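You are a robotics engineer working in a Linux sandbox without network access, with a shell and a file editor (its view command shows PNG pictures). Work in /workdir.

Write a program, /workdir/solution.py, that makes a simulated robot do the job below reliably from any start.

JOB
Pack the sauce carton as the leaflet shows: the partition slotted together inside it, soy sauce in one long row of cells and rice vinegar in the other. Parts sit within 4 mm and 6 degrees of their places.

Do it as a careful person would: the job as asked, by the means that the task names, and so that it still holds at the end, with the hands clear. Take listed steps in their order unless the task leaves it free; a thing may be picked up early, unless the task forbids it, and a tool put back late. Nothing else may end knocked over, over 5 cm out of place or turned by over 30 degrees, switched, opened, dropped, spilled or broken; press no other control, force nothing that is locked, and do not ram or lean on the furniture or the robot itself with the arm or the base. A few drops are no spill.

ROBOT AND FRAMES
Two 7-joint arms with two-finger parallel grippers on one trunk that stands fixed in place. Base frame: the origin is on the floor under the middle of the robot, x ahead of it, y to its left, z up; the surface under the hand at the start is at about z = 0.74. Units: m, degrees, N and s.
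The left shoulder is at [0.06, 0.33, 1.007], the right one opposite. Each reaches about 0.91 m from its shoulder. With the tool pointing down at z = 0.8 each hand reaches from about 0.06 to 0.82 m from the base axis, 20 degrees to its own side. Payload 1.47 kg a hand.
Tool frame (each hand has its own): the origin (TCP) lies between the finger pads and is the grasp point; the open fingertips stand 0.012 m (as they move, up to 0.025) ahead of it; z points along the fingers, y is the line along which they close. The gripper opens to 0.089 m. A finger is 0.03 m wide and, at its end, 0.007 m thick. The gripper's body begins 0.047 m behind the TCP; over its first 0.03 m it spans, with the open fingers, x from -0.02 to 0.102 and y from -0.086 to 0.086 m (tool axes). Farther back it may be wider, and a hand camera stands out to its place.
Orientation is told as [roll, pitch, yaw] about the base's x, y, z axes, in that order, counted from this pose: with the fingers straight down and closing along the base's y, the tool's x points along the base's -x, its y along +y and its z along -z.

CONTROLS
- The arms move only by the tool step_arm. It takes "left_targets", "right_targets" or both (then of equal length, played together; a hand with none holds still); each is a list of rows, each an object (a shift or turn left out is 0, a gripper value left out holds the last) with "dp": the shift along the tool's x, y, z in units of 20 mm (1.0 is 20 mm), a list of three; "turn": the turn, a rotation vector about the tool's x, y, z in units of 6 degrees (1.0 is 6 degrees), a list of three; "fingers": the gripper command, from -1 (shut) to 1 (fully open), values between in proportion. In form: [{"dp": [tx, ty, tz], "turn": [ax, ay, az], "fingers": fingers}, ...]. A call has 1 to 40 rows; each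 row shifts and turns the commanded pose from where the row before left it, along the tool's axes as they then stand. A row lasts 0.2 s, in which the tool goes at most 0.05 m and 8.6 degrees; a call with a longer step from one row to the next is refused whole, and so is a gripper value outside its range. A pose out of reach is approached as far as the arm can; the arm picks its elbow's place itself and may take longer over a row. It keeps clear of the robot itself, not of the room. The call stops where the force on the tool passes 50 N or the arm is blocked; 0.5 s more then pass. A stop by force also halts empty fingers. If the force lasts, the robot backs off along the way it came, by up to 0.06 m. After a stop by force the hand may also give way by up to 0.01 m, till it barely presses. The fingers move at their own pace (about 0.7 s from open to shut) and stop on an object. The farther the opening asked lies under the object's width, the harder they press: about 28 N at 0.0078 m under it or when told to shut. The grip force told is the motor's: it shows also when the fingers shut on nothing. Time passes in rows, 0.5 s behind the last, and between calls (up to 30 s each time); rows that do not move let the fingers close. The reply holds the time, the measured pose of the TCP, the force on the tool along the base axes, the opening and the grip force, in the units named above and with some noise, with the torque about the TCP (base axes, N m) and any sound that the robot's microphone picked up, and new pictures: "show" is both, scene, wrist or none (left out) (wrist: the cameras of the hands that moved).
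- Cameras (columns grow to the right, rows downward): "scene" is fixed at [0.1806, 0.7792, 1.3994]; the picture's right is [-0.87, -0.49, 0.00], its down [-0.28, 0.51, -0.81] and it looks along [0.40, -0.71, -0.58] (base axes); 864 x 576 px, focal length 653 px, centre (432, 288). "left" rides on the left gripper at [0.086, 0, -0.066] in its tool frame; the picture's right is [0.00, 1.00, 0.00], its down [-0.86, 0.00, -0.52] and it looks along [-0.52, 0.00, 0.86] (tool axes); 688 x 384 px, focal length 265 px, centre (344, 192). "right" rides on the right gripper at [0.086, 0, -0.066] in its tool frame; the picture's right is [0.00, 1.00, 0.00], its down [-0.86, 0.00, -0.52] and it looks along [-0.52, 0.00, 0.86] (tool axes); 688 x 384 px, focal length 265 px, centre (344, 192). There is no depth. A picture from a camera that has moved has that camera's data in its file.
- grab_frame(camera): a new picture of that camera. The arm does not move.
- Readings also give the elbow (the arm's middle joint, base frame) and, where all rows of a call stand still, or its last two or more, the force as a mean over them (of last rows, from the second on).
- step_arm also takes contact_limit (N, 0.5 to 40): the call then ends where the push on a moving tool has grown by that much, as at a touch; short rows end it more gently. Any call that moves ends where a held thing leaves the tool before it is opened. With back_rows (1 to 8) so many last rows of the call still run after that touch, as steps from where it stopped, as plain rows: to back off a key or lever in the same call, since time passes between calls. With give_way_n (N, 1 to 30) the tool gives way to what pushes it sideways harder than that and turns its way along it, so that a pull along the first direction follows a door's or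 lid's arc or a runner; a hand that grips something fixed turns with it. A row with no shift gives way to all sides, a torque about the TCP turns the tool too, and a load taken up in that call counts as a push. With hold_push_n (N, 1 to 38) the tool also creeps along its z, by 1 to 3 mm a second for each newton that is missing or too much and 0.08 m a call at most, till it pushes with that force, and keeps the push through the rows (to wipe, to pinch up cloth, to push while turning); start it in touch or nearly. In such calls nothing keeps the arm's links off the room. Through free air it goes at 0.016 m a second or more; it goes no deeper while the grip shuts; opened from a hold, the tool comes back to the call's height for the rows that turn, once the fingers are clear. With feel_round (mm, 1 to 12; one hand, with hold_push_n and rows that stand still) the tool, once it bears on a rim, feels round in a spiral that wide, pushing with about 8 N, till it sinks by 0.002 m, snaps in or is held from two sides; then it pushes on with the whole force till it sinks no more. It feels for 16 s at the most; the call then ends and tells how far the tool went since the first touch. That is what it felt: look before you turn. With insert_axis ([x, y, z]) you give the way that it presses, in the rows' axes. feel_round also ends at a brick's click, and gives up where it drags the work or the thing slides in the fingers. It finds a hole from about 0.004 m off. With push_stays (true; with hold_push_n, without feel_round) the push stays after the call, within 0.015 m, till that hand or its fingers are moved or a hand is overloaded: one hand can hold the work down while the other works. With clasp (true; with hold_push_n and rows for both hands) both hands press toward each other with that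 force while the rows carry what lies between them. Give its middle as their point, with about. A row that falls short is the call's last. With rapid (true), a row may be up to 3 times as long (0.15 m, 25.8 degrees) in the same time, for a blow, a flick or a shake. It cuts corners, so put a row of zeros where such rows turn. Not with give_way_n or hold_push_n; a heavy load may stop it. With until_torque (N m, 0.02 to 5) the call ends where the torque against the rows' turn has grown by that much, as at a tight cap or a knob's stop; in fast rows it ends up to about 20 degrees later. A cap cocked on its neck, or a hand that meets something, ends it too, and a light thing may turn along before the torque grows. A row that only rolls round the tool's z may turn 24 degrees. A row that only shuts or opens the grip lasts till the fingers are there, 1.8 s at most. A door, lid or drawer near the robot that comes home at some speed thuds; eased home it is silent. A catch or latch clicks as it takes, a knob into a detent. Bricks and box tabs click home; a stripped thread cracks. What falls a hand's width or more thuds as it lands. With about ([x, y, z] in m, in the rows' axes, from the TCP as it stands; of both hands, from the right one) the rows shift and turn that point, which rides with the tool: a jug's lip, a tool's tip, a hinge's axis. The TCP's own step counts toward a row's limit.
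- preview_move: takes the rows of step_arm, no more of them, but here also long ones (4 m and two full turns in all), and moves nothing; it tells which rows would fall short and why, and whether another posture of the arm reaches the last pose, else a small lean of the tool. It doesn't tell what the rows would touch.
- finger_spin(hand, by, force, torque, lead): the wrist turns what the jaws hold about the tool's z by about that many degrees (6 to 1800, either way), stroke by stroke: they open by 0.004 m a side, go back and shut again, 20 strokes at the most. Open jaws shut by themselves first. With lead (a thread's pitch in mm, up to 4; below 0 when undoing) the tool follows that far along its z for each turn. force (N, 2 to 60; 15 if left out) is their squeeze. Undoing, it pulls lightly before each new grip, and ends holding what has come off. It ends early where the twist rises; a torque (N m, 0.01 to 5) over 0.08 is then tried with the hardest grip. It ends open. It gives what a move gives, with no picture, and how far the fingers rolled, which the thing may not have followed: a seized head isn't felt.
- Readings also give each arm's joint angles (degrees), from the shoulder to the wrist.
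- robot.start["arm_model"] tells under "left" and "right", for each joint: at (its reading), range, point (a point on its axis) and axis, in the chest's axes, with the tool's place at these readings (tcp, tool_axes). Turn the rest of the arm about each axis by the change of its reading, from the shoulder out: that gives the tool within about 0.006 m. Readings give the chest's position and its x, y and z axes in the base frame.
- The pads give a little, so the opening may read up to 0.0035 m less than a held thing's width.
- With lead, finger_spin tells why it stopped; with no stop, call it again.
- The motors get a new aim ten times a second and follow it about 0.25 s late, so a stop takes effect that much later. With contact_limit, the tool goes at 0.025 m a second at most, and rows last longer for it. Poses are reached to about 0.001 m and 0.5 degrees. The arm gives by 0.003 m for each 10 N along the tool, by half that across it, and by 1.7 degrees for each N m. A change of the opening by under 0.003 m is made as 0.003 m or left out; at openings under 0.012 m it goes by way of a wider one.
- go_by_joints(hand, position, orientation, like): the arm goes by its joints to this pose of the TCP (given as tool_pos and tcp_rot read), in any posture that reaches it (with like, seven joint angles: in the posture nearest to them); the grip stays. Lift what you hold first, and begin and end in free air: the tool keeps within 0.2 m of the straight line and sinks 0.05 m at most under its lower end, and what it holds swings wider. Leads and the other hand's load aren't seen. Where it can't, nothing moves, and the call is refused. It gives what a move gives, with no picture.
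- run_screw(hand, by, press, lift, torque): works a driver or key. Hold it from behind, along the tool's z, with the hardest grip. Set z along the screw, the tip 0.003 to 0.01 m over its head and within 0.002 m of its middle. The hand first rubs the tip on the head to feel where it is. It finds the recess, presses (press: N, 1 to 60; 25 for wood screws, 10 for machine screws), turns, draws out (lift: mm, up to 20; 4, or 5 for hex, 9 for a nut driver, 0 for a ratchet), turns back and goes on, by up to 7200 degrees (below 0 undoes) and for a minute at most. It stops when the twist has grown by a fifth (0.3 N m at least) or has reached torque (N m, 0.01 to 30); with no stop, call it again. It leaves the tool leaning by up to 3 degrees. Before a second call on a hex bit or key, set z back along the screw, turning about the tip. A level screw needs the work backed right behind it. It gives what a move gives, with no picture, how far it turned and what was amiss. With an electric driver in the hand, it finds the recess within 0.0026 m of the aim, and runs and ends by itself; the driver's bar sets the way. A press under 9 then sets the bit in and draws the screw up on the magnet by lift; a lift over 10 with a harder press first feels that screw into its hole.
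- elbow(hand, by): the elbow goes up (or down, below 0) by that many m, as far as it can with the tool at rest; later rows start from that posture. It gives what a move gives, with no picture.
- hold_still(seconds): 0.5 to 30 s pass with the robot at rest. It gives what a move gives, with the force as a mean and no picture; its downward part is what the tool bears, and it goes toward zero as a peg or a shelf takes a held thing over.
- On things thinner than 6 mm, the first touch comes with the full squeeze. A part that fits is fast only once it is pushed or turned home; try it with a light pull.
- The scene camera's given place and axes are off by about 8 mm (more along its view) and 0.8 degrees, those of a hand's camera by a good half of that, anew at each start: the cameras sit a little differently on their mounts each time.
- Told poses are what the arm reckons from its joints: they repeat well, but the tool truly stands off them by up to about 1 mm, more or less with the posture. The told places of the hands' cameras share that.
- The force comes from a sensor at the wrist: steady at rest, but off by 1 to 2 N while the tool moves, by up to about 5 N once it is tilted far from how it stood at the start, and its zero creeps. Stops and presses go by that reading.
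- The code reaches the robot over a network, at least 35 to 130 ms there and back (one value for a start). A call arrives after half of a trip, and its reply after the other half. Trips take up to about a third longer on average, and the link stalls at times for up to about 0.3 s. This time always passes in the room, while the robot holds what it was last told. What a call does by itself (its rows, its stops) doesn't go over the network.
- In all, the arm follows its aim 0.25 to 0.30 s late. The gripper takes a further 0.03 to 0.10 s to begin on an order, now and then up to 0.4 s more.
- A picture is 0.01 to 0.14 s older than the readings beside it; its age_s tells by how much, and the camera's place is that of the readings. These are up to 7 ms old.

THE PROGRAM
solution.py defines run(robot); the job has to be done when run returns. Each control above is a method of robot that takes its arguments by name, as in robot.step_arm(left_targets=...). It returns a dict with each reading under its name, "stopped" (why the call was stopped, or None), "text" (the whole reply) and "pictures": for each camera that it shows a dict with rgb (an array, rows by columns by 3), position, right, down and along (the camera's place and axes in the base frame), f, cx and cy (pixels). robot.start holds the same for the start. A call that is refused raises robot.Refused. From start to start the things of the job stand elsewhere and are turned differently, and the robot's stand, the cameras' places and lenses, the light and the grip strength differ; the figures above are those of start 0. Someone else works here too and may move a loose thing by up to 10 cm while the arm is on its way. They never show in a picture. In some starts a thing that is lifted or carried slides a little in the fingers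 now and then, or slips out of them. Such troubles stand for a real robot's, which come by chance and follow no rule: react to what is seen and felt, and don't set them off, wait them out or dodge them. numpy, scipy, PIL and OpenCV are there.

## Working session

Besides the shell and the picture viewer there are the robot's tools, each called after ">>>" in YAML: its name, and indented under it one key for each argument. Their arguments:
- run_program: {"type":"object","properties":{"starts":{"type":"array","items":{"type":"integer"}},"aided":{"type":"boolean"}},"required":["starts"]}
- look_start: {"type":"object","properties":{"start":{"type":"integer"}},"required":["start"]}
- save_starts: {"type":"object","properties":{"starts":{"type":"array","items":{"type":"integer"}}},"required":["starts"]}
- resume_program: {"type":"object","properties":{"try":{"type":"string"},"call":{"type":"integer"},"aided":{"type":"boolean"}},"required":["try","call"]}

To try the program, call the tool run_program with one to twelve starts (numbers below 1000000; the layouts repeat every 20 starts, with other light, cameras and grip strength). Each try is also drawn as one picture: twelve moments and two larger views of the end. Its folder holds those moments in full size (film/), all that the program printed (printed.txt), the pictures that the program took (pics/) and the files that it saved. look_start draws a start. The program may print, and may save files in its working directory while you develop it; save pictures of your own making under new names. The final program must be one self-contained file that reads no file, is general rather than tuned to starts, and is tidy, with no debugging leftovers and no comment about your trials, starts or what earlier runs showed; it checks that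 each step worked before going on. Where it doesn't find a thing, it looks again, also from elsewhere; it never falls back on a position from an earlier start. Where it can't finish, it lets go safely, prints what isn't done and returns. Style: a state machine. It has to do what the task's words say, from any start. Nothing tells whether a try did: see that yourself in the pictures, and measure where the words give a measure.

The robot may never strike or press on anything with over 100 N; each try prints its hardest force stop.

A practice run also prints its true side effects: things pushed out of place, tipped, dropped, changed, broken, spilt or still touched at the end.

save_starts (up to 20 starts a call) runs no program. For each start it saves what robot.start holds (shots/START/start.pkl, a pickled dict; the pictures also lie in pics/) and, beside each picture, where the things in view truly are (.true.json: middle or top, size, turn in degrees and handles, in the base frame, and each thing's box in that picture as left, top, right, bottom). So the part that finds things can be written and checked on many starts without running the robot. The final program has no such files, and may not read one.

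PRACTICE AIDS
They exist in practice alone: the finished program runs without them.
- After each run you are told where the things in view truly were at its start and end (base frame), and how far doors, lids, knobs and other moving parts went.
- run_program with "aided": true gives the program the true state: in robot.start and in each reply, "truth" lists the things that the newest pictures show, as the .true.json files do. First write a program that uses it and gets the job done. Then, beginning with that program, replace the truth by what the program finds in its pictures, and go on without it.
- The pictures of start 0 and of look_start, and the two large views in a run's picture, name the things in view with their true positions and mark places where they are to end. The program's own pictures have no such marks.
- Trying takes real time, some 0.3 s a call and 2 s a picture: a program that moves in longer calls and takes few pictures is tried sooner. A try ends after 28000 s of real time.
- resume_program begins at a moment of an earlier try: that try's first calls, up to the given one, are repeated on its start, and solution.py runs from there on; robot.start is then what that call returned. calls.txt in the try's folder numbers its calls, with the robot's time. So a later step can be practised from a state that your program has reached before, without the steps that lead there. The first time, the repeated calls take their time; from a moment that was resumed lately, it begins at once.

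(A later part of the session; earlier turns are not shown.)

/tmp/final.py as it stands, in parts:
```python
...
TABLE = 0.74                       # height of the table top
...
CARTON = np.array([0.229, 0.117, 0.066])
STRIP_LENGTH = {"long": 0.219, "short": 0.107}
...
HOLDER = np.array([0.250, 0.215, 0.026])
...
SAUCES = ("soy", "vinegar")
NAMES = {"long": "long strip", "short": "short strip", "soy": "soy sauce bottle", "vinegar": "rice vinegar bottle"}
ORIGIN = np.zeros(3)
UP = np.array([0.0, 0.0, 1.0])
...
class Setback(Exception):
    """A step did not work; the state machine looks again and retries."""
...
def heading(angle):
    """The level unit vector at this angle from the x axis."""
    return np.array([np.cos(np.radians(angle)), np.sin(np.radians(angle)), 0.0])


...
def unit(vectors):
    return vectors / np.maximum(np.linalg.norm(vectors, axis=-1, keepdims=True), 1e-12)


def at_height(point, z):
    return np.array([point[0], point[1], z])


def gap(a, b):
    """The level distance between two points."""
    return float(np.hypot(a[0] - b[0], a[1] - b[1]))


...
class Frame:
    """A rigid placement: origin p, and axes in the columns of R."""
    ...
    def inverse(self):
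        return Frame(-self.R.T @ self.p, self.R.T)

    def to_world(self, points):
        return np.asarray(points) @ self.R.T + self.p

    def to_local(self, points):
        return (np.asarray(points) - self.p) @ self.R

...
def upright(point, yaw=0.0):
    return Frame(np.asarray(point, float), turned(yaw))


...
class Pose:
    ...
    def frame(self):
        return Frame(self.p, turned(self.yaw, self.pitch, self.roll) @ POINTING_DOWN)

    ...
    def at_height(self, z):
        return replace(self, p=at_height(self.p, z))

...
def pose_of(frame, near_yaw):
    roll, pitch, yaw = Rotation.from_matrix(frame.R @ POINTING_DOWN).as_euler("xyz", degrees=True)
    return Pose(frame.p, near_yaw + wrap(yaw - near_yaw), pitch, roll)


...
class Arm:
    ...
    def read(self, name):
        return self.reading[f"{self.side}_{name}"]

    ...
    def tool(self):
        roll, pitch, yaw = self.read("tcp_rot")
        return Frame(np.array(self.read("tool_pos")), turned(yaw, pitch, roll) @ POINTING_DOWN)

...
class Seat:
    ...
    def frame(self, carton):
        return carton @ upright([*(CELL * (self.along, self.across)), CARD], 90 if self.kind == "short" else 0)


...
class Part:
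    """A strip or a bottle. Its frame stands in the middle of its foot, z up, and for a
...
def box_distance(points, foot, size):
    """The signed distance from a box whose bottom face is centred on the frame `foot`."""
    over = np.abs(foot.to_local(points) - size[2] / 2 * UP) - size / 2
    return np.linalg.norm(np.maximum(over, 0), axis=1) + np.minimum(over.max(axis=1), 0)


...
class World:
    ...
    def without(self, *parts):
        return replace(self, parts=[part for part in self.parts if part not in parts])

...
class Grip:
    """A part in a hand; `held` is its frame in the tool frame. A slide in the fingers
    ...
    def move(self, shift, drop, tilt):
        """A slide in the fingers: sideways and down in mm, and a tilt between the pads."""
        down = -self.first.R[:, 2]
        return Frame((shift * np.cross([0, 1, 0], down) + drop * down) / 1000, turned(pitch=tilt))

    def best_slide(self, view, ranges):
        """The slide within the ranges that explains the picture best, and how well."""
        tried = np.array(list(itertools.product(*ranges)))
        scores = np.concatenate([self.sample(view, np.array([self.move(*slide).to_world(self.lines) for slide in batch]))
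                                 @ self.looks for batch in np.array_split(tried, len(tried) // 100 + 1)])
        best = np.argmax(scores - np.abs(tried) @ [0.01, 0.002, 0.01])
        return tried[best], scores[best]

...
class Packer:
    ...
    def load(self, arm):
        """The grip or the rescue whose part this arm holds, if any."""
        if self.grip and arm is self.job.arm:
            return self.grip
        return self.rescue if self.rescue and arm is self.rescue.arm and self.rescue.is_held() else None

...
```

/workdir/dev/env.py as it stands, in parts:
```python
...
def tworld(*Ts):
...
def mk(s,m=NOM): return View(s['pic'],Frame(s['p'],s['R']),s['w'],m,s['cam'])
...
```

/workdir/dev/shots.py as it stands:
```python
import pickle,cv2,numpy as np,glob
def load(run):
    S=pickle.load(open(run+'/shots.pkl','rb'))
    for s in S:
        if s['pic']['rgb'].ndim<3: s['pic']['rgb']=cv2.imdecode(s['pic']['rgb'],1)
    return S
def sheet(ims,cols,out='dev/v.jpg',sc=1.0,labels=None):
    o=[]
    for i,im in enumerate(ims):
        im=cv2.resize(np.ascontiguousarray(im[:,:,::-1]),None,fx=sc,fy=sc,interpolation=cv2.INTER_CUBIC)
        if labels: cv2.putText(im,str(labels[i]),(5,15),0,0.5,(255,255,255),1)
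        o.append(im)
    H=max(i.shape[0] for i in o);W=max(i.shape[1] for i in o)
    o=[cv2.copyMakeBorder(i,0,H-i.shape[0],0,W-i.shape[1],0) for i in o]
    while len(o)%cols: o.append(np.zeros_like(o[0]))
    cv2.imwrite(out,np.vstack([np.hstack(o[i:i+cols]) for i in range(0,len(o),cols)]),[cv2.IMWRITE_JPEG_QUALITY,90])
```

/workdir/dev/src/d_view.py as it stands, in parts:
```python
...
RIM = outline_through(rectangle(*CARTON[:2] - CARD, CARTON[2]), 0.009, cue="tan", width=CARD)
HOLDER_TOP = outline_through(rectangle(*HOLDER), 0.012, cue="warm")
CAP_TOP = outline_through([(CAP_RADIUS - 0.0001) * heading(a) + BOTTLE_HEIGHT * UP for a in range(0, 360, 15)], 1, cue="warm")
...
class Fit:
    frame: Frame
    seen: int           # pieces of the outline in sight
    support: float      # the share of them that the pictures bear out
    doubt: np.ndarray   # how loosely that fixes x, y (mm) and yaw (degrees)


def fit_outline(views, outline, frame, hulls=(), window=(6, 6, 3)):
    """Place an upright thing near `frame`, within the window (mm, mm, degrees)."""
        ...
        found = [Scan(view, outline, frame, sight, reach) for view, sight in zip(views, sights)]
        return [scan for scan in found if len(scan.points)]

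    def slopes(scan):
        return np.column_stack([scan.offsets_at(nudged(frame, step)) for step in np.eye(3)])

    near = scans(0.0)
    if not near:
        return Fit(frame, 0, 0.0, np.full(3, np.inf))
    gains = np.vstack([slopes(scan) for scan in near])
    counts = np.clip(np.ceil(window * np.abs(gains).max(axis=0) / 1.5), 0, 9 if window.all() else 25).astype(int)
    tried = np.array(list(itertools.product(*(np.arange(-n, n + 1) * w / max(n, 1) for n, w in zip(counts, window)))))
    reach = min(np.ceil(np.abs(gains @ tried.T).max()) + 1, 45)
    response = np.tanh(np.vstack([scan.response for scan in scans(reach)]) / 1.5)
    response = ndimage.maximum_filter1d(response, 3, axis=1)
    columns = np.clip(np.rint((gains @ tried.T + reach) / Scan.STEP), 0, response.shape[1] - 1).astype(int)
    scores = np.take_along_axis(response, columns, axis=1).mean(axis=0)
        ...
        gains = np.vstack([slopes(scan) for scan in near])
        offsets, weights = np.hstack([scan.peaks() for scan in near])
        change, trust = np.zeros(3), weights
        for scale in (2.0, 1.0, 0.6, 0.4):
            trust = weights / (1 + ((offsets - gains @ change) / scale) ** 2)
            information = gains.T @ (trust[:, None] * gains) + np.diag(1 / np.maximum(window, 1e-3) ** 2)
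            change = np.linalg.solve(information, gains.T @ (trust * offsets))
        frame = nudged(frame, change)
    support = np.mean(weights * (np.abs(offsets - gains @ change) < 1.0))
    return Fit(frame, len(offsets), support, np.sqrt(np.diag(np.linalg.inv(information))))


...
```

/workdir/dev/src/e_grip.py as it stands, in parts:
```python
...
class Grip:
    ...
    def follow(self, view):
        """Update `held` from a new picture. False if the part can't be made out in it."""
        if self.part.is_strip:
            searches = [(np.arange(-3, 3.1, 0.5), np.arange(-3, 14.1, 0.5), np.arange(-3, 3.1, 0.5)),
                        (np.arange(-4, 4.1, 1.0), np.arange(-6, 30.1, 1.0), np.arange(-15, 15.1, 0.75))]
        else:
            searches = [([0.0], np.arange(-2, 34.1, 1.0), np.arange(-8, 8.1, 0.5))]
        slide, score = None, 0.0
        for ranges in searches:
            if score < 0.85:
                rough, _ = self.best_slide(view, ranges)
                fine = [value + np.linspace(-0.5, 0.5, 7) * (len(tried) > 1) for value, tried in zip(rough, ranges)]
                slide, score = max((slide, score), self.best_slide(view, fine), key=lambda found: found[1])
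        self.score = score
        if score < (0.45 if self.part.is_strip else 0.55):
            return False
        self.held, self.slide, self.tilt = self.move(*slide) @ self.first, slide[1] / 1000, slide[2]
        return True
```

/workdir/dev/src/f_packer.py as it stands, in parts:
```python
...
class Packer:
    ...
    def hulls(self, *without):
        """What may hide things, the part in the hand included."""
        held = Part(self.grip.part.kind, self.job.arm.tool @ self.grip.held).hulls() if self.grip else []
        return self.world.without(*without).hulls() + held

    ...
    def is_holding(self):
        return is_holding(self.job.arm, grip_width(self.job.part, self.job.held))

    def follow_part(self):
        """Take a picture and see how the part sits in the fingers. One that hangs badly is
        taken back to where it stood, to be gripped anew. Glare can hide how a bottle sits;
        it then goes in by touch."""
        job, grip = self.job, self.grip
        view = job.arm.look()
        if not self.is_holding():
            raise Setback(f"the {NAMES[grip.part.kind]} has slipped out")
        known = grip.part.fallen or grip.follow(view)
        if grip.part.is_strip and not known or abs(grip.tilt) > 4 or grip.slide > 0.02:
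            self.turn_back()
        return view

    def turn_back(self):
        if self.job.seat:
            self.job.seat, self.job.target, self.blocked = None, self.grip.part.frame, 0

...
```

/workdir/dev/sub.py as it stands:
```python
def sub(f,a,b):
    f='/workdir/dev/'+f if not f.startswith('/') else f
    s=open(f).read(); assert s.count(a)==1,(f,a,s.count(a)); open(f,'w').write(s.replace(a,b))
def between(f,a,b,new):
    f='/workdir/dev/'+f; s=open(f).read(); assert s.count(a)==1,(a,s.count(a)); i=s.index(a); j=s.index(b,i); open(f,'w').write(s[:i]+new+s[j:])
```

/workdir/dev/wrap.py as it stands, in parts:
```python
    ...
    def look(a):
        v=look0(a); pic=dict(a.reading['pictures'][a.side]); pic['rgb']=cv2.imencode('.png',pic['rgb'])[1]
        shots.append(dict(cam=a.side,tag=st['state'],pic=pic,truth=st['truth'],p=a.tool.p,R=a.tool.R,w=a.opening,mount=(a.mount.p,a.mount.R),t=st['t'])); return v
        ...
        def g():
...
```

```bash
cd /workdir; for n in 213 215 218; do echo == $n; grep -E "^(soy|vinegar) |^     seen|^   end|blocked" runs/037_start$n/log.txt | tail -n +5 | cut -c1-120; done; sed -n '/shot 111/,/shot 120/p' runs/037_start214/log.txt | head; grep -B2 -A3 "blocked 1" runs/037_start214/log.txt
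```

```text
== 213
soy [0.572 0.114] (-1.5,) right pitch 0 wind 179 t 383.4 call 202 shot 62
soy [0.563 0.017] (-1.5,) right pitch 0 wind 180 t 446.6 call 233 shot 74
     seen [ 1.2 -0.6] TRUE [ 1.7 -0.5  0. ] tilt 0  
soy [ 0.433 -0.383] (-0.5,) right pitch 0 wind 179 t 487.1 call 254 shot 79
     seen [ 1.3 -1.9] TRUE [ 1.2 -1.7  0. ] tilt 0  
soy [ 0.546 -0.406] (0.5,) right pitch 0 wind 179 t 517.0 call 272 shot 84
soy [ 0.515 -0.402] (0.5,) right pitch 0 wind 180 t 573.3 call 302 shot 96
     seen [0.6 0.3] TRUE [1.2 0.1 0. ] tilt 0  
soy [ 0.713 -0.473] (1.5,) right pitch 0 wind 179 t 611.8 call 322 shot 101
     seen [1.3 0.8] TRUE [ 1.7 -1.   0. ] tilt 0  
vinegar [ 0.593 -0.128] (-1.5,) right pitch 0 wind 179 t 642.6 call 340 shot 106
     seen [ 0.2 -1.2] TRUE [-0.4 -0.8  0. ] tilt 0  
vinegar [ 0.618 -0.294] (-0.5,) right pitch 0 wind 179 t 671.0 call 358 shot 111
vinegar [ 0.694 -0.236] (-0.5,) right pitch 0 wind 180 t 731.0 call 388 shot 123
     seen [-0.6  0.6] TRUE [-1.2 -0.1  0. ] tilt 0  
vinegar [ 0.655 -0.313] (0.5,) right pitch 0 wind 179 t 772.5 call 409 shot 128
     seen [-0.4 -2.6] TRUE [-0.5 -3.2  0. ] tilt 0  
vinegar [ 0.622 -0.519] (1.5,) right pitch 0 wind 179 t 802.8 call 427 shot 133
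vinegar [ 0.603 -0.549] (1.5,) right pitch 0 wind 180 t 863.0 call 457 shot 145
     seen [ 0.2 -0.5] TRUE [ 0.6 -1.2  0. ] tilt 0  
   end long seen [ 0.  -0.9] 0.1 TRUE [-1.  -0.1  0. ] tilt 0 yaw 0
   end short seen [-0.   1.7] -2.4 TRUE [0. 0. 0.] tilt 1 yaw -3
   end short seen [0.  1.1] -1.2 TRUE [-0.4  1.7  0. ] tilt 0 yaw -2
   end short seen [ 0.  -0.3] 0.2 TRUE [1.1 0.5 0. ] tilt 0 yaw 0
   end soy seen [ 1.2 -0.6] TRUE [1.6 0.5 0. ] tilt 0
   end soy seen [ 1.3 -1.9] TRUE [ 1.2 -1.7  0. ] tilt 0
   end soy seen [0.6 0.3] TRUE [1.2 0.1 0. ] tilt 0
   end soy seen [1.3 0.8] TRUE [ 1.7 -1.   0. ] tilt 0
   end vinegar seen [ 0.2 -1.2] TRUE [-0.4 -0.8  0. ] tilt 0
   end vinegar seen [-0.6  0.6] TRUE [-1.2 -0.1  0. ] tilt 0
   end vinegar seen [-0.4 -2.6] TRUE [-0.5 -3.2  0. ] tilt 0
   end vinegar seen [ 0.2 -0.5] TRUE [ 0.6 -1.2  0. ] tilt 0
== 215
soy [ 0.627 -0.167] (-1.5,) right pitch 15 wind 180 t 395.2 call 212 shot 64
soy [ 0.627 -0.166] (-1.5,) right pitch 15 wind 179 t 461.5 call 246 shot 76
     seen [0.  0.2] TRUE [-0.3  1.4  0. ] tilt 0  
soy [ 0.498 -0.273] (-0.5,) right pitch 15 wind 179 t 503.1 call 266 shot 81
     seen [-1.  0.] TRUE [-1.4  0.2  0. ] tilt 0  
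soy [ 0.672 -0.288] (0.5,) right pitch 0 wind 179 t 533.9 call 284 shot 86
     seen [-1.2 -0.5] TRUE [-1.5 -0.8  0. ] tilt 0  
soy [ 0.645 -0.429] (1.5,) right pitch 0 wind 179 t 563.2 call 302 shot 91
soy [ 0.681 -0.407] (1.5,) right pitch 0 wind 180 t 622.4 call 333 shot 103
     seen [-1.2 -0.7] TRUE [-0.7 -0.8  0. ] tilt 0  
vinegar [0.458 0.052] (-1.5,) right pitch 15 wind 179 t 662.9 call 354 shot 108
vinegar [ 0.433 -0.001] (-1.5,) right pitch 15 wind 179 t 721.9 call 384 shot 120
     seen [0.1 0. ] TRUE [-0.3  0.8  0. ] tilt 0  
vinegar [ 0.49  -0.144] (-0.5,) right pitch 0 wind 179 t 762.7 call 405 shot 125
     seen [0.4 0.1] TRUE [0.5 0.8 0. ] tilt 0  
vinegar [ 0.71  -0.048] (0.5,) right pitch 15 wind 179 t 790.4 call 423 shot 130
vinegar [ 0.797 -0.094] (0.5,) right pitch 25 wind 179 t 846.3 call 452 shot 142
     seen [-3.1  0.8] TRUE [-3.6  0.5  0. ] tilt 0  
vinegar [ 0.483 -0.372] (1.5,) right pitch 0 wind 180 t 887.1 call 473 shot 147
     seen [-0.9 -0.2] TRUE [-1.7 -1.5  0. ] tilt 0  
   end long seen [0.  0.1] 0.0 TRUE [-1.  -0.1  0. ] tilt 0 yaw 0
   end short seen [-0.   0.1] -0.5 TRUE [-0.1  1.   0. ] tilt 0 yaw -2
   end short seen [-0.  -0.1] 0.7 TRUE [-0.1  1.2  0. ] tilt 0 yaw 0
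   end short seen [-0.  -0.5] 0.0 TRUE [ 1.1 -0.1  0. ] tilt 0 yaw -1
   end soy seen [0.  0.2] TRUE [-0.3  1.4  0. ] tilt 0
   end soy seen [-1.  0.] TRUE [-1.4  0.2  0. ] tilt 0
   end soy seen [-1.2 -0.5] TRUE [-1.5 -0.8  0. ] tilt 0
   end soy seen [-1.2 -0.7] TRUE [-0.7 -0.8  0. ] tilt 0
   end vinegar seen [0.1 0. ] TRUE [-0.3  0.8  0. ] tilt 0
   end vinegar seen [0.4 0.1] TRUE [-0.5  0.7  0. ] tilt 0
   end vinegar seen [-3.1  0.8] TRUE [-3.6  0.5  0. ] tilt 0
   end vinegar seen [-0.9 -0.2] TRUE [-1.7 -1.5  0. ] tilt 0
== 218
soy [ 0.709 -0.193] (1.5,) right pitch 15 wind 179 t 499.9 call 250 shot 79
     seen [0.4 0.2] TRUE [ 1.4 -0.6  0. ] tilt 0  
soy [ 0.471 -0.032] (0.5,) right pitch 0 wind 180 t 536.7 call 271 shot 84
soy [0.61  0.089] (-0.5,) right pitch 15 wind 180 t 618.4 call 319 shot 100
     seen [1.2 0.1] TRUE [1.5 0.2 0. ] tilt 0  
soy [ 0.618 -0.411] (-1.5,) right pitch 0 wind 180 t 660.0 call 339 shot 105
soy [ 0.622 -0.457] (-1.5,) right pitch 0 wind 180 t 720.4 call 372 shot 117
     seen [1.2 0.2] TRUE [1.6 1.1 0. ] tilt 0  
vinegar [ 0.613 -0.241] (1.5,) right pitch 15 wind 180 t 761.2 call 393 shot 122
     seen [0.4 0.3] TRUE [ 1.5 -0.3  0. ] tilt 0  
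vinegar [0.526 0.068] (0.5,) right pitch 0 wind 180 t 790.5 call 411 shot 127
vinegar [0.512 0.048] (0.5,) right pitch 0 wind 179 t 850.6 call 441 shot 139
vinegar [0.515 0.044] (0.5,) right pitch 0 wind 180 t 933.0 call 482 shot 152
     seen [0.8 0. ] TRUE [ 1.5 -0.4  0. ] tilt 0  
vinegar [0.741 0.113] (-0.5,) right pitch 33 wind 179 t 973.9 call 502 shot 157
     seen [0.5 1.2] TRUE [0.6 0.5 0. ] tilt 0  
vinegar [ 0.669 -0.332] (-1.5,) right pitch 0 wind 179 t 1002.5 call 520 shot 162
    blocked 1 shot 165 call 536
    blocked 2 shot 167 call 544
    blocked 3 shot 169 call 552
    blocked 4 shot 171 call 560
    blocked 1 shot 175 call 578
    blocked 2 shot 177 call 586
    blocked 3 shot 179 call 594
    blocked 4 shot 181 call 602
     seen [3.6 0.9] TRUE [4.8 2.1 0. ] tilt 0  NOT SEATED
vinegar [ 0.562 -0.118] (-1.5,) right pitch 0 wind 239 t 1183.0 call 642 shot 197
     seen [-1.  -1.7] TRUE [ 0.5 -1.5  0. ] tilt 0  
   end long seen [-0.   2.1] -0.1 TRUE [ 2.  -0.2  0. ] tilt 0 yaw 0
   end short seen [-0.  -1.2] -0.3 TRUE [-0.1 -1.   0. ] tilt 1 yaw -1
   end short seen [-0.  -0.9] -0.2 TRUE [-0.2 -1.   0. ] tilt 1 yaw 2
   end short seen [-0.  -0.4] 0.1 TRUE [ 0. -1.  0.] tilt 0 yaw 0
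   end soy seen [0.4 0.2] TRUE [ 1.4 -0.6  0. ] tilt 0
   end soy seen [ 0.1 -0.6] TRUE [ 1.4 -0.7  0. ] tilt 0
   end soy seen [1.2 0.1] TRUE [1.5 0.2 0. ] tilt 0
   end soy seen [1.2 0.2] TRUE [1.6 1.1 0. ] tilt 0
   end vinegar seen [0.4 0.3] TRUE [ 1.5 -0.3  0. ] tilt 0
   end vinegar seen [0.8 0. ] TRUE [ 1.5 -0.4  0. ] tilt 0
   end vinegar seen [0.5 1.2] TRUE [0.7 1.5 0. ] tilt 0
   end vinegar seen [-1.  -1.7] TRUE [ 0.5 -1.5  0. ] tilt 0
examine t 686.3 cpu 4.1 shots 109 111 carton (array([0.393, 0.046]), -8) {'long': 0, 'short': 0, 'soy': 2, 'vinegar': 4} packed 6 lying 0 twist [0, 0, -1]  -> CHOOSE
soy [ 0.504 -0.386] (-0.5,) right pitch 0 wind 180 t 686.3 call 371 shot 112
    blocked 1 shot 115 call 389
    carry slide 34.3 tilt 2.3 score 0.56 CARRY shot 117
    carry slide 27.8 tilt 3.8 score 0.63 INSERT shot 119
survey t 775.5 cpu 3.8 shots 120 127 carton (array([0.392, 0.047]), -8) {'long': 0, 'short': 0, 'soy': 2, 'vinegar': 4} packed 6 lying 0 twist [0, 0, -1]  -> EXAMINE
```

```bash
cd /workdir; cat > /tmp/t40.py <<'E'
exec(open('/workdir/dev/env.py').read())
D=[]
for run in sorted(glob.glob('runs/03[267]_*')):
    S=pickle.load(open(run+'/shots.pkl','rb')); g=None
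    for i,s in enumerate(S[:220]):
        tag=s['tag'].split()
        if len(tag)<2 or tag[1] not in SAUCES or not 0.02<s['w']<0.03: continue
        T=[t for t in s['truth'] if 'bottle' in t['name']]
        if not T: continue
        s['pic']['rgb']=cv2.imdecode(s['pic']['rgb'],1); v=mk(s,Frame(*s['mount'])); t=min(T,key=lambda t:gap(t['centre'],v.tool.p)); ps=pose_of(v.tool,0)
        if tag[0]=='pick':
            f=upright(at_height(v.tool.p,TABLE+(0.004 if t['centre'][2]>0.817 else 0)),ps.yaw); held=v.tool.inverse()@f; g=Grip(Part(tag[1],f),held,v); c0=v.tool.to_local(t['centre']); p0=ps.pitch
        elif tag[0]=='carry' and g:
            sc=[]
            z=g.best_slide(v,([0.],[0.],[0.]))[1]; a,sa=g.best_slide(v,([0.],np.arange(-2,34.1,0.5),[0.])); b,sb=g.best_slide(v,([0.],np.arange(-2,34.1,1.0),np.arange(-8,8.1,0.5)))
            d=held.R.T@(v.tool.to_local(t['centre'])-c0)*1e3
            D.append((run[5:8]+run[-4:],i,tag[1],round(p0),z,a[1],sa,b[1],b[2],sb,d[0],-d[2],t['tilt']))
pickle.dump(D,open('/tmp/D.pkl','wb'))
for d in D:
    if abs(d[7])>1 or abs(d[8])>0.4 or abs(d[10])>1.5 or abs(d[11])>1.5 or abs(d[5])>1: print('%s %d %s p%d zero %.2f | drop %.1f %.2f | both %.1f %.1f %.2f | true x %.1f drop %.1f tilt %d'%d)
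print(len(D))
E
python3 /tmp/t40.py
```

```text
032t141 47 soy p25 zero 0.44 | drop 2.0 0.76 | both 2.0 0.0 0.76 | true x 0.1 drop 2.9 tilt 0
032t144 103 vinegar p33 zero 0.78 | drop 0.0 0.78 | both 0.0 0.5 0.79 | true x -0.2 drop 0.3 tilt 0
032t150 42 soy p0 zero -0.01 | drop 10.0 0.77 | both 10.0 0.0 0.77 | true x 1.2 drop 11.2 tilt 0
032t150 62 vinegar p0 zero 0.02 | drop 22.5 0.43 | both 17.0 1.5 0.74 | true x -3.6 drop 11.3 tilt 1
032t150 66 vinegar p0 zero 0.46 | drop 0.0 0.46 | both 0.0 -1.0 0.50 | true x -0.5 drop -0.1 tilt 0
032t150 67 vinegar p0 zero 0.47 | drop 0.0 0.47 | both 0.0 -0.5 0.50 | true x -0.4 drop 0.0 tilt 1
036t201 54 soy p15 zero 0.55 | drop 1.0 0.75 | both 1.0 0.0 0.75 | true x -0.1 drop 1.6 tilt 0
036t202 89 vinegar p0 zero 0.22 | drop 3.5 0.80 | both 4.0 -0.5 0.82 | true x -0.7 drop 3.6 tilt 0
036t202 99 vinegar p0 zero 0.13 | drop 5.0 0.69 | both 5.0 0.0 0.69 | true x -0.3 drop 4.6 tilt 0
036t204 77 vinegar p33 zero 0.78 | drop -0.5 0.79 | both 0.0 0.5 0.79 | true x 0.1 drop -0.5 tilt 0
036t205 61 soy p40 zero 0.25 | drop -2.0 0.27 | both -2.0 0.0 0.27 | true x -0.6 drop 0.3 tilt 0
036t205 62 soy p40 zero 0.21 | drop -2.0 0.24 | both -2.0 0.0 0.24 | true x -0.5 drop 0.4 tilt 0
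036t205 78 soy p40 zero 0.28 | drop 4.0 0.34 | both 4.0 0.0 0.34 | true x 0.7 drop -0.6 tilt 0
036t205 79 soy p40 zero 0.27 | drop 4.5 0.34 | both 4.0 0.0 0.33 | true x 0.7 drop -0.6 tilt 0
036t205 95 soy p40 zero 0.23 | drop -2.0 0.25 | both -2.0 0.0 0.25 | true x -0.9 drop 0.0 tilt 0
036t205 96 soy p40 zero 0.24 | drop -2.0 0.25 | both -2.0 0.0 0.25 | true x -0.7 drop -0.5 tilt 0
036t205 112 soy p40 zero 0.40 | drop 3.0 0.44 | both 3.0 0.0 0.44 | true x -0.1 drop 0.5 tilt 0
036t205 113 soy p40 zero 0.40 | drop 3.0 0.44 | both 3.0 0.0 0.44 | true x 0.1 drop 1.0 tilt 0
036t205 129 soy p40 zero 0.28 | drop 4.0 0.36 | both 4.0 0.0 0.36 | true x -0.4 drop -0.2 tilt 0
036t205 130 soy p40 zero 0.29 | drop 4.0 0.34 | both 4.0 0.0 0.34 | true x -0.4 drop -0.2 tilt 0
036t205 146 soy p40 zero 0.21 | drop 5.0 0.26 | both 5.0 0.0 0.26 | true x 0.2 drop -0.4 tilt 0
036t205 147 soy p40 zero 0.21 | drop 5.0 0.26 | both 5.0 0.0 0.26 | true x 0.1 drop 0.4 tilt 0
036t205 163 soy p40 zero 0.19 | drop -2.0 0.26 | both -2.0 0.0 0.26 | true x -0.4 drop 0.3 tilt 0
036t205 164 soy p40 zero 0.20 | drop -2.0 0.26 | both -2.0 0.0 0.26 | true x -0.6 drop -0.5 tilt 0
036t205 180 soy p40 zero 0.24 | drop -2.0 0.27 | both -2.0 0.0 0.27 | true x -0.3 drop -0.1 tilt 0
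036t205 181 soy p40 zero 0.24 | drop -2.0 0.27 | both -2.0 0.0 0.27 | true x -0.3 drop -0.1 tilt 0
036t205 197 soy p40 zero 0.19 | drop -2.0 0.22 | both -2.0 0.0 0.22 | true x 0.1 drop 0.1 tilt 0
036t205 198 soy p40 zero 0.19 | drop -2.0 0.21 | both -2.0 0.0 0.21 | true x 0.1 drop 0.1 tilt 0
036t205 214 soy p40 zero 0.35 | drop 3.5 0.40 | both 3.0 0.0 0.40 | true x 0.2 drop 0.7 tilt 0
036t205 215 soy p40 zero 0.35 | drop 3.5 0.38 | both 3.0 0.0 0.38 | true x 0.3 drop 0.7 tilt 0
036t206 75 soy p0 zero 0.13 | drop 3.0 0.71 | both 3.0 0.0 0.71 | true x -0.8 drop 2.2 tilt 0
036t206 118 vinegar p0 zero 0.30 | drop 2.0 0.40 | both 7.0 -2.0 0.85 | true x 2.0 drop 6.6 tilt 1
036t208 57 soy p0 zero -0.14 | drop 10.0 0.63 | both 10.0 -0.5 0.74 | true x 2.0 drop 12.3 tilt 0
036t209 86 vinegar p0 zero 0.47 | drop 1.5 0.86 | both 1.0 0.0 0.82 | true x -0.1 drop 1.1 tilt 0
037t214 115 soy p0 zero -0.05 | drop 28.0 0.37 | both 34.0 2.5 0.52 | true x -10.9 drop 12.8 tilt 0
037t214 116 soy p0 zero -0.10 | drop 28.0 0.36 | both 28.0 3.5 0.52 | true x -11.1 drop 13.2 tilt 0
037t214 117 soy p0 zero -0.05 | drop 28.0 0.36 | both 28.0 3.5 0.52 | true x -10.6 drop 12.4 tilt 0
037t214 118 soy p0 zero -0.06 | drop 28.0 0.37 | both 34.0 2.5 0.52 | true x -10.6 drop 12.4 tilt 0
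037t214 119 soy p0 zero -0.07 | drop 27.5 0.41 | both 28.0 4.0 0.61 | true x -10.7 drop 12.3 tilt 2
037t215 144 vinegar p25 zero 0.84 | drop 0.0 0.84 | both 0.0 0.5 0.85 | true x -0.1 drop 0.0 tilt 0
037t215 145 vinegar p25 zero 0.57 | drop 0.0 0.57 | both 0.0 -1.0 0.60 | true x -0.1 drop 0.3 tilt 1
037t218 199 vinegar p0 zero 0.54 | drop 0.0 0.54 | both 0.0 -0.5 0.57 | true x 0.8 drop -0.3 tilt 0
037t218 200 vinegar p0 zero 0.50 | drop 0.0 0.50 | both 0.0 -0.5 0.52 | true x 0.5 drop -0.0 tilt 0
559
```

```bash
cd /workdir; cat > /tmp/t41.py <<'E'
exec(open('/workdir/dev/env.py').read())
C=[]
for run in sorted(glob.glob('runs/02[0-9]_*')+glob.glob('runs/03[0-7]_*')):
    try: S=pickle.load(open(run+'/shots.pkl','rb'))
    except Exception: continue
    g=None
    for i,s in enumerate(S):
        tag=s['tag'].split()
        if len(tag)<2 or tag[1] not in SAUCES or not 0.02<s['w']<0.03 or 'mount' not in s: continue
        T=[t for t in s['truth'] if 'bottle' in t['name']]
        if not T: continue
        tool=Frame(s['p'],s['R']); t=min(T,key=lambda t:gap(t['centre'],tool.p))
        if tag[0]=='pick': g=s; c0=tool.to_local(t['centre']); t0=t; R0=upright(ORIGIN,pose_of(tool,0).yaw).R.T@tool.R; done=False
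        elif tag[0]=='carry' and g and not done and t0['tilt']<5:
            d=R0@(tool.to_local(t['centre'])-c0)*1e3
            if np.abs(d).max()>2.2 or np.random.rand()<0.04: C.append((run[5:8]+run[-4:],i,tag[1],g,s,d,t['tilt'],t0)); done=True
pickle.dump(C,open('/tmp/C.pkl','wb')); print(len(C))
E
python3 /tmp/t41.py; cat > /tmp/t42.py <<'E'
exec(open('/workdir/dev/env.py').read())
C=pickle.load(open('/tmp/C.pkl','rb'))
def V(s):
    s=dict(s); s['pic']=dict(s['pic']); s['pic']['rgb']=cv2.imdecode(s['pic']['rgb'],1); return mk(s,Frame(*s['mount']))
for name,i,kind,a,b,d,tilt,t0 in C:
    v=V(a); ps=pose_of(v.tool,0); f=upright(at_height(v.tool.p,t0['centre'][2]-0.075),ps.yaw); held=v.tool.inverse()@f; g=Grip(Part(kind,f),held,v); w=V(b); tt=time.time()
    z=g.best_slide(w,([0.],[0.],[0.]))[1]; r,s=g.best_slide(w,(np.arange(-14,14.1,1.0),np.arange(-3,24.1,1.0),np.arange(-4,4.1,0.5)))
    r2,s2=g.best_slide(w,(np.arange(-14,14.1,1.0),np.arange(-3,24.1,1.0),[0.]))
    def c(r): return np.round((held.R.T@((g.move(*r)@held).to_world(0.075*UP)-held.to_world(0.075*UP))*1e3)[[0,2]],1)
    print(name,i,kind,'p%d zero %.2f'%(ps.pitch,z),'| 3p',r,'%.2f'%s,c(r),'| 2p %.2f'%s2,c(r2),'| true',np.round(d[[0,2]],1),tilt,'%.1fs'%(time.time()-tt))
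E
python3 /tmp/t42.py
```

```text
51
022rt60 71 vinegar p0 zero 0.91 | 3p [0. 0. 0.] 0.91 [0. 0.] | 2p 0.91 [0. 0.] | true [ 0.3 -0.6] 0 1.2s
022rt60 76 vinegar p0 zero 0.95 | 3p [0. 0. 0.] 0.95 [0. 0.] | 2p 0.95 [0. 0.] | true [-0.3  0.5] 0 1.2s
022rt71 44 soy p0 zero 0.06 | 3p [ 0.  21.   0.5] 0.85 [ -0.6 -21. ] | 2p 0.82 [ -1. -20.] | true [ -0.4 -19.8] 0 1.4s
022rt71 99 vinegar p25 zero 0.34 | 3p [0. 5. 0.] 0.68 [-0. -5.] | 2p 0.68 [-0. -5.] | true [-0.1 -4.6] 0 1.2s
022rt78 67 soy p15 zero 0.93 | 3p [0. 0. 0.] 0.93 [0. 0.] | 2p 0.93 [0. 0.] | true [-0.1 -0.2] 0 1.2s
023t122 74 soy p0 zero 0.52 | 3p [ 0.   0.  -0.5] 0.53 [0.6 0. ] | 2p 0.52 [0. 0.] | true [ 0.6 -0.2] 0 1.5s
023t122 86 soy p0 zero 0.51 | 3p [ 0.   0.  -1.5] 0.55 [1.7 0. ] | 2p 0.51 [0. 0.] | true [ 0.8 -0.5] 0 1.2s
023t122 102 vinegar p0 zero 0.82 | 3p [0. 0. 0.] 0.82 [0. 0.] | 2p 0.82 [0. 0.] | true [-0.5  1. ] 0 1.4s
023t123 64 soy p14 zero 0.55 | 3p [-4.   7.   1.5] 0.64 [ 2.3 -7. ] | 2p 0.55 [0. 0.] | true [-0.   0.7] 0 1.2s
032t140 57 soy p0 zero 0.82 | 3p [-1.   1.   0.5] 0.87 [ 0.4 -1. ] | 2p 0.82 [0. 0.] | true [-0.7  0.3] 0 1.4s
032t140 73 vinegar p0 zero 0.84 | 3p [0. 0. 0.] 0.84 [0. 0.] | 2p 0.84 [0. 0.] | true [0.2 0.3] 1 1.1s
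032t141 47 soy p24 zero 0.44 | 3p [0. 2. 0.] 0.76 [-0. -2.] | 2p 0.76 [-0. -2.] | true [ 0.1 -2.9] 0 1.4s
032t142 41 soy p0 zero 0.83 | 3p [0. 0. 0.] 0.83 [0. 0.] | 2p 0.83 [0. 0.] | true [0.3 0.4] 0 1.4s
032t142 67 vinegar p0 zero 0.88 | 3p [0. 0. 0.] 0.88 [0. 0.] | 2p 0.88 [0. 0.] | true [-0.5  0.5] 0 1.4s
032t145 55 soy p25 zero 0.90 | 3p [0. 0. 0.] 0.90 [0. 0.] | 2p 0.90 [0. 0.] | true [-0.3  0.5] 0 1.4s
032t145 75 vinegar p14 zero 0.92 | 3p [0. 0. 0.] 0.92 [0. 0.] | 2p 0.92 [0. 0.] | true [ 0.1 -0.2] 0 1.2s
032t146 63 soy p0 zero 0.76 | 3p [0. 0. 0.] 0.76 [0. 0.] | 2p 0.76 [0. 0.] | true [ 0.5 -0.2] 0 1.5s
032t146 78 vinegar p0 zero 0.88 | 3p [0. 0. 0.] 0.88 [0. 0.] | 2p 0.88 [0. 0.] | true [-0.2 -0.4] 0 1.5s
032t147 55 soy p0 zero 0.76 | 3p [0. 0. 0.] 0.76 [0. 0.] | 2p 0.76 [0. 0.] | true [-0.4 -0.3] 0 1.4s
032t148 73 vinegar p0 zero 0.92 | 3p [0. 0. 0.] 0.92 [0. 0.] | 2p 0.92 [0. 0.] | true [-0.4 -0.6] 0 1.2s
032t150 42 soy p0 zero -0.01 | 3p [-2.  13.   0.5] 0.83 [  1.4 -13. ] | 2p 0.81 [  1. -12.] | true [  1.2 -11.2] 0 1.5s
032t150 62 vinegar p0 zero 0.02 | 3p [ 2. 14.  1.] 0.77 [ -3.1 -14. ] | 2p 0.70 [ -4. -12.] | true [ -3.6 -11.3] 1 1.4s
033t152 112 soy p0 zero 0.01 | 3p [ 1.  22.   0.5] 0.86 [ -1.6 -22. ] | 2p 0.85 [ -1. -22.] | true [ -1.4 -22. ] 1 1.4s
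033t153 106 soy p0 zero 0.45 | 3p [ 3.  -3.  -1.5] 0.58 [-1.3  3. ] | 2p 0.45 [0. 0.] | true [0.1 0.1] 0 1.4s
035t152 99 soy p0 zero 0.73 | 3p [-2.   3.   0.5] 0.79 [ 1.4 -3. ] | 2p 0.73 [0. 0.] | true [-0.9  0.3] 0 1.4s
035t152 291 vinegar p0 zero 0.82 | 3p [-1.   1.   0.5] 0.85 [ 0.4 -1. ] | 2p 0.82 [0. 0.] | true [-0.2  0.3] 0 1.5s
035t152 338 vinegar p0 zero 0.05 | 3p [ 3. 24. -2.] 0.67 [ -0.7 -24. ] | 2p 0.49 [ -0. -24.] | true [  3.  -30.5] 0 1.2s
035t153 76 soy p0 zero 0.65 | 3p [ 1.  -1.  -0.5] 0.67 [-0.4  1. ] | 2p 0.65 [0. 0.] | true [-0.2  0.2] 0 1.5s
035t154 132 vinegar p0 zero 0.83 | 3p [0. 0. 0.] 0.83 [0. 0.] | 2p 0.83 [0. 0.] | true [-0.6 -0.2] 0 1.2s
035t160 181 vinegar p14 zero 0.90 | 3p [0. 0. 0.] 0.90 [0. 0.] | 2p 0.90 [0. 0.] | true [-0.3  0.5] 0 1.4s
036t201 48 soy p24 zero 0.93 | 3p [0. 0. 0.] 0.93 [0. 0.] | 2p 0.93 [0. 0.] | true [0.1 0.3] 0 1.2s
036t202 89 vinegar p0 zero 0.22 | 3p [ 0.   4.  -0.5] 0.82 [ 0.6 -4. ] | 2p 0.82 [ 1. -5.] | true [-0.7 -3.6] 0 1.5s
036t202 99 vinegar p0 zero 0.13 | 3p [0. 5. 0.] 0.69 [-0. -5.] | 2p 0.69 [-0. -5.] | true [-0.3 -4.6] 0 1.5s
036t203 62 vinegar p14 zero 0.79 | 3p [0. 0. 0.] 0.79 [0. 0.] | 2p 0.79 [0. 0.] | true [-0.3  0. ] 0 1.5s
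036t203 77 vinegar p0 zero 0.78 | 3p [0. 0. 0.] 0.78 [0. 0.] | 2p 0.78 [0. 0.] | true [ 0.1 -0.1] 0 1.2s
036t205 264 soy p40 zero 0.96 | 3p [0. 0. 0.] 0.96 [0. 0.] | 2p 0.96 [0. 0.] | true [-0.2 -0.2] 0 1.5s
036t206 64 soy p0 zero 0.84 | 3p [-1.   1.   0.5] 0.86 [ 0.4 -1. ] | 2p 0.84 [0. 0.] | true [-0.4 -0.2] 0 1.5s
036t206 108 vinegar p0 zero 0.90 | 3p [0. 0. 0.] 0.90 [0. 0.] | 2p 0.90 [0. 0.] | true [ 0.3 -0.2] 0 1.4s
036t206 118 vinegar p0 zero 0.30 | 3p [-1.   8.  -1.5] 0.88 [ 2.7 -8. ] | 2p 0.82 [  4. -11.] | true [ 2.  -6.6] 1 1.5s
036t208 51 soy p0 zero 0.90 | 3p [0. 0. 0.] 0.90 [0. 0.] | 2p 0.90 [0. 0.] | true [-0.2  0.3] 0 1.6s
036t208 57 soy p0 zero -0.14 | 3p [-2. 13.  0.] 0.79 [  2. -13.] | 2p 0.79 [  2. -13.] | true [  2.  -12.3] 0 1.6s
036t208 71 vinegar p0 zero 0.90 | 3p [0. 0. 0.] 0.90 [0. 0.] | 2p 0.90 [0. 0.] | true [ 0.7 -0.1] 0 1.2s
036t210 58 soy p0 zero 0.82 | 3p [0. 0. 0.] 0.82 [0. 0.] | 2p 0.82 [0. 0.] | true [0.2 0.7] 1 1.5s
036t210 94 vinegar p0 zero 0.83 | 3p [0. 0. 0.] 0.83 [0. 0.] | 2p 0.83 [0. 0.] | true [-0.6  0.3] 1 1.2s
037t213 109 vinegar p0 zero 0.89 | 3p [0. 0. 0.] 0.89 [0. 0.] | 2p 0.89 [0. 0.] | true [-0.1  0.5] 0 1.5s
037t214 115 soy p0 zero -0.05 | 3p [ 9.  15.   0.5] 0.73 [ -9.6 -15. ] | 2p 0.71 [-10. -14.] | true [-10.9 -12.8] 0 1.2s
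037t217 99 soy p0 zero 0.90 | 3p [0. 0. 0.] 0.90 [0. 0.] | 2p 0.90 [0. 0.] | true [-0.6  0.2] 0 1.5s
037t217 124 vinegar p0 zero 0.88 | 3p [0. 0. 0.] 0.88 [0. 0.] | 2p 0.88 [0. 0.] | true [0.8 0. ] 0 1.4s
037t225 78 soy p24 zero 0.81 | 3p [0. 0. 0.] 0.81 [0. 0.] | 2p 0.81 [0. 0.] | true [-0.2 -0.9] 0 1.4s
037t225 104 soy p39 zero 0.77 | 3p [ 0. -1.  0.] 0.78 [-0.  1.] | 2p 0.78 [-0.  1.] | true [-0.8  0.1] 0 1.2s
037t225 126 vinegar p14 zero 0.78 | 3p [0. 0. 0.] 0.78 [0. 0.] | 2p 0.78 [0. 0.] | true [0.1 0.3] 0 1.4s
```

```bash
cd /workdir; python3 - <<'E'
exec(open('/workdir/dev/sub.py').read())
sub('src/e_grip.py','searches = [([0.0], np.arange(-2, 34.1, 1.0), np.arange(-8, 8.1, 0.5))]','searches = [(np.arange(-14, 14.1, 1.0), np.arange(-3, 34.1, 1.0), [0.0])]')
sub('src/e_grip.py','slide[1] / 1000, slide[2]','np.hypot(*slide[:2]) / 1000, slide[2]')
between('src/f_packer.py','    def follow_part(self):','    def turn_back(self):','''    def follow_part(self):
        """Take a picture and see how the part sits in the fingers. A strip that hangs badly
        is taken back to be gripped anew, a bottle only if it is not yet under way."""
        job, grip = self.job, self.grip
        view = job.arm.look()
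        if not self.is_holding():
            raise Setback(f"the {NAMES[grip.part.kind]} has slipped out")
        known = grip.part.fallen or grip.follow(view)
        if grip.part.is_strip and (not known or abs(grip.tilt) > 4 or grip.slide > 0.02):
            self.turn_back()
        elif grip.slide > 0.012 and gap(job.arm.tool.p, grip.part.frame.p) < 0.02:
            self.turn_back()
        return view

''')
sub('src/d_view.py','''    support: float      # the share of them that the pictures bear out
''','''    support: float      # the share of them that the pictures bear out
    weakest: float      # the same for the direction that they bear out least
''')
s=open('/workdir/dev/src/d_view.py').read().replace('Fit(frame, 0, 0.0, np.full(3, np.inf))','Fit(frame, 0, 0.0, 0.0, np.full(3, np.inf))'); open('/workdir/dev/src/d_view.py','w').write(s)
sub('src/d_view.py','''    support = np.mean(weights * (np.abs(offsets - gains @ change) < 1.0))
    return Fit(frame, len(offsets), support, np.sqrt(np.diag(np.linalg.inv(information))))
''','''    borne_out = weights * (np.abs(offsets - gains @ change) < 1.0)
    facing = unit(gains[:, :2]) ** 2
    weakest = ((borne_out @ facing + 1) / (facing.sum(axis=0) + 1)).min()
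    return Fit(frame, len(offsets), borne_out.mean(), weakest, np.sqrt(np.diag(np.linalg.inv(information))))
''')
E
sed -n '/def follow_part/,/def placing/p' dev/src/f_packer.py
cat > /tmp/t43.py <<'E'
exec(open('/workdir/dev/env.py').read())
rng=np.random.default_rng(0); R=[]
for run in sorted(glob.glob('runs/03[26]_*')):
    S=pickle.load(open(run+'/shots.pkl','rb'))[:110]; known={}
    for i,s in enumerate(S):
        tag=s['tag'].split()
        if len(tag)<2: continue
        holder=tag[0]=='pick' and tag[1] in STRIP_LENGTH and s['w']>0.02
        carton=tag[0]=='check' or tag[0]=='carry' and i+1<len(S) and S[i+1]['tag'].split()[0] in('check','release')
        if not(holder or carton) or any(t['tilt']>5 for t in s['truth']): continue
        s['pic']['rgb']=cv2.imdecode(s['pic']['rgb'],1); v=mk(s,Frame(*s['mount'])); W=tworld(s['truth']); f=W.holder if holder else W.carton
        if not f: continue
        size=HOLDER if holder else CARTON; O=HOLDER_TOP if holder else RIM; win=5 if holder else 6
        inside=[p for p in W.parts if box_distance(p.frame.p[None]+0.001*UP,f,size)[0]<0]
        for k in range(4):
            d=rng.uniform(0.012,0.1)*heading(rng.uniform(0,360) if k<3 else f.yaw+90*rng.integers(4)+rng.normal(0,3))*(k>0); g=upright(f.p+d,f.yaw+(rng.normal(0,4) if k==1 else 0))
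            # the belief is where the thing was; the hand is placed by the belief, so this only approximates the view
            parts=[Part(p.kind,g@f.inverse()@p.frame) if p in inside else p for p in W.parts]; B=replace(W,parts=parts,**{'holder' if holder else 'carton':g})
            fit=fit_outline([v],O,g,B.hulls(),(win,win,win/2)); caps=[]
            if carton:
                for p,q in zip(parts,W.parts):
                    if q in inside and not p.is_strip:
                        c=fit_outline([v],CAP_TOP,p.frame,B.without(p).hulls(),(6,6,0))
                        if c.seen>=16: caps.append(c.support)
            R.append((run[-3:],i,'holder' if holder else tag[0],k,fit.seen,fit.support,fit.weakest,caps,len(inside)))
pickle.dump(R,open('/tmp/R.pkl','wb'))
E
time python3 /tmp/t43.py; cat > /tmp/t44.py <<'E'
import pickle,numpy as np
R=pickle.load(open('/tmp/R.pkl','rb'))
for w in('holder','carry','check'):
    N=[r for r in R if r[2]==w and r[3]==0]; print(w,len(N),'seen<12:',sum(r[4]<12 for r in N))
    print('  lowest support',[(r[0],r[1],r[4],round(r[5],2)) for r in sorted([r for r in N if r[4]>=12],key=lambda r:r[5])[:4]])
    print('  lowest weakest',[(r[0],r[1],r[4],round(r[6],2)) for r in sorted([r for r in N if r[4]>0],key=lambda r:r[6])[:6]])
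    print('  lowest caps',[(r[0],r[1],np.round(r[7],1).tolist()) for r in sorted([r for r in N if r[7]],key=lambda r:np.mean(r[7]))[:4]])
    for k in(1,2,3):
        M=[r for r in R if r[2]==w and r[3]==k]
        a=[r for r in M if r[4]<12 or r[5]>0.6]; b=[r for r in M if r[4]==0 or r[6]>0.4]; c=[r for r in b if not r[7] or np.mean(r[7])>0.5]
        print('  moved',k,'missed: old',len(a),'weakest',len(b),'+caps',len(c),'of',len(M))
E
python3 /tmp/t44.py
```

```text
    def follow_part(self):
        """Take a picture and see how the part sits in the fingers. A strip that hangs badly
        is taken back to be gripped anew, a bottle only if it is not yet under way."""
        job, grip = self.job, self.grip
        view = job.arm.look()
        if not self.is_holding():
            raise Setback(f"the {NAMES[grip.part.kind]} has slipped out")
        known = grip.part.fallen or grip.follow(view)
        if grip.part.is_strip and (not known or abs(grip.tilt) > 4 or grip.slide > 0.02):
            self.turn_back()
        elif grip.slide > 0.012 and gap(job.arm.tool.p, grip.part.frame.p) < 0.02:
            self.turn_back()
        return view

    def turn_back(self):
        if self.job.seat:
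            self.job.seat, self.job.target, self.blocked = None, self.grip.part.frame, 0

    def placing(self):
holder 93 seen<12: 0
  lowest support [('206', 25, 51, np.float64(0.73)), ('142', 24, 51, np.float64(0.76)), ('146', 30, 51, np.float64(0.88)), ('146', 35, 58, np.float64(0.91))]
  lowest weakest [('206', 25, 51, np.float64(0.48)), ('142', 24, 51, np.float64(0.54)), ('146', 30, 51, np.float64(0.77)), ('146', 35, 58, np.float64(0.82)), ('206', 30, 59, np.float64(0.83)), ('200', 26, 50, np.float64(0.88))]
  lowest caps []
  moved 1 missed: old 5 weakest 3 +caps 3 of 93
  moved 2 missed: old 7 weakest 2 +caps 2 of 93
  moved 3 missed: old 11 weakest 10 +caps 10 of 93
carry 268 seen<12: 6
  lowest support [('151', 62, 25, np.float64(0.79)), ('142', 52, 34, np.float64(0.85)), ('151', 19, 48, np.float64(0.88)), ('202', 79, 32, np.float64(0.88))]
  lowest weakest [('206', 19, 51, np.float64(0.5)), ('211', 19, 51, np.float64(0.55)), ('141', 19, 52, np.float64(0.6)), ('142', 52, 34, np.float64(0.67)), ('146', 19, 50, np.float64(0.67)), ('151', 19, 48, np.float64(0.67))]
  lowest caps [('144', 60, [0.8]), ('150', 47, [0.8]), ('144', 70, [0.9, 0.8, 0.9]), ('145', 61, [0.9])]
  moved 1 missed: old 20 weakest 3 +caps 1 of 268
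  moved 2 missed: old 41 weakest 11 +caps 2 of 268
  moved 3 missed: old 69 weakest 36 +caps 17 of 268
check 267 seen<12: 2
  lowest support [('151', 73, 19, np.float64(0.73)), ('142', 73, 24, np.float64(0.75)), ('202', 100, 24, np.float64(0.75)), ('151', 53, 55, np.float64(0.8))]
  lowest weakest [('151', 53, 55, np.float64(0.38)), ('202', 85, 31, np.float64(0.43)), ('140', 24, 40, np.float64(0.44)), ('202', 105, 19, np.float64(0.45)), ('200', 25, 39, np.float64(0.46)), ('151', 73, 19, np.float64(0.48))]
  lowest caps [('142', 58, [0.9, 0.6]), ('202', 85, [0.9, 0.7]), ('147', 51, [0.8, 0.8]), ('151', 58, [0.9, 0.6, 0.9])]
  moved 1 missed: old 28 weakest 10 +caps 1 of 267
  moved 2 missed: old 22 weakest 12 +caps 3 of 267
  moved 3 missed: old 72 weakest 45 +caps 23 of 267
real	1m32.853s
user	1m48.520s
sys	0m0.658s
```

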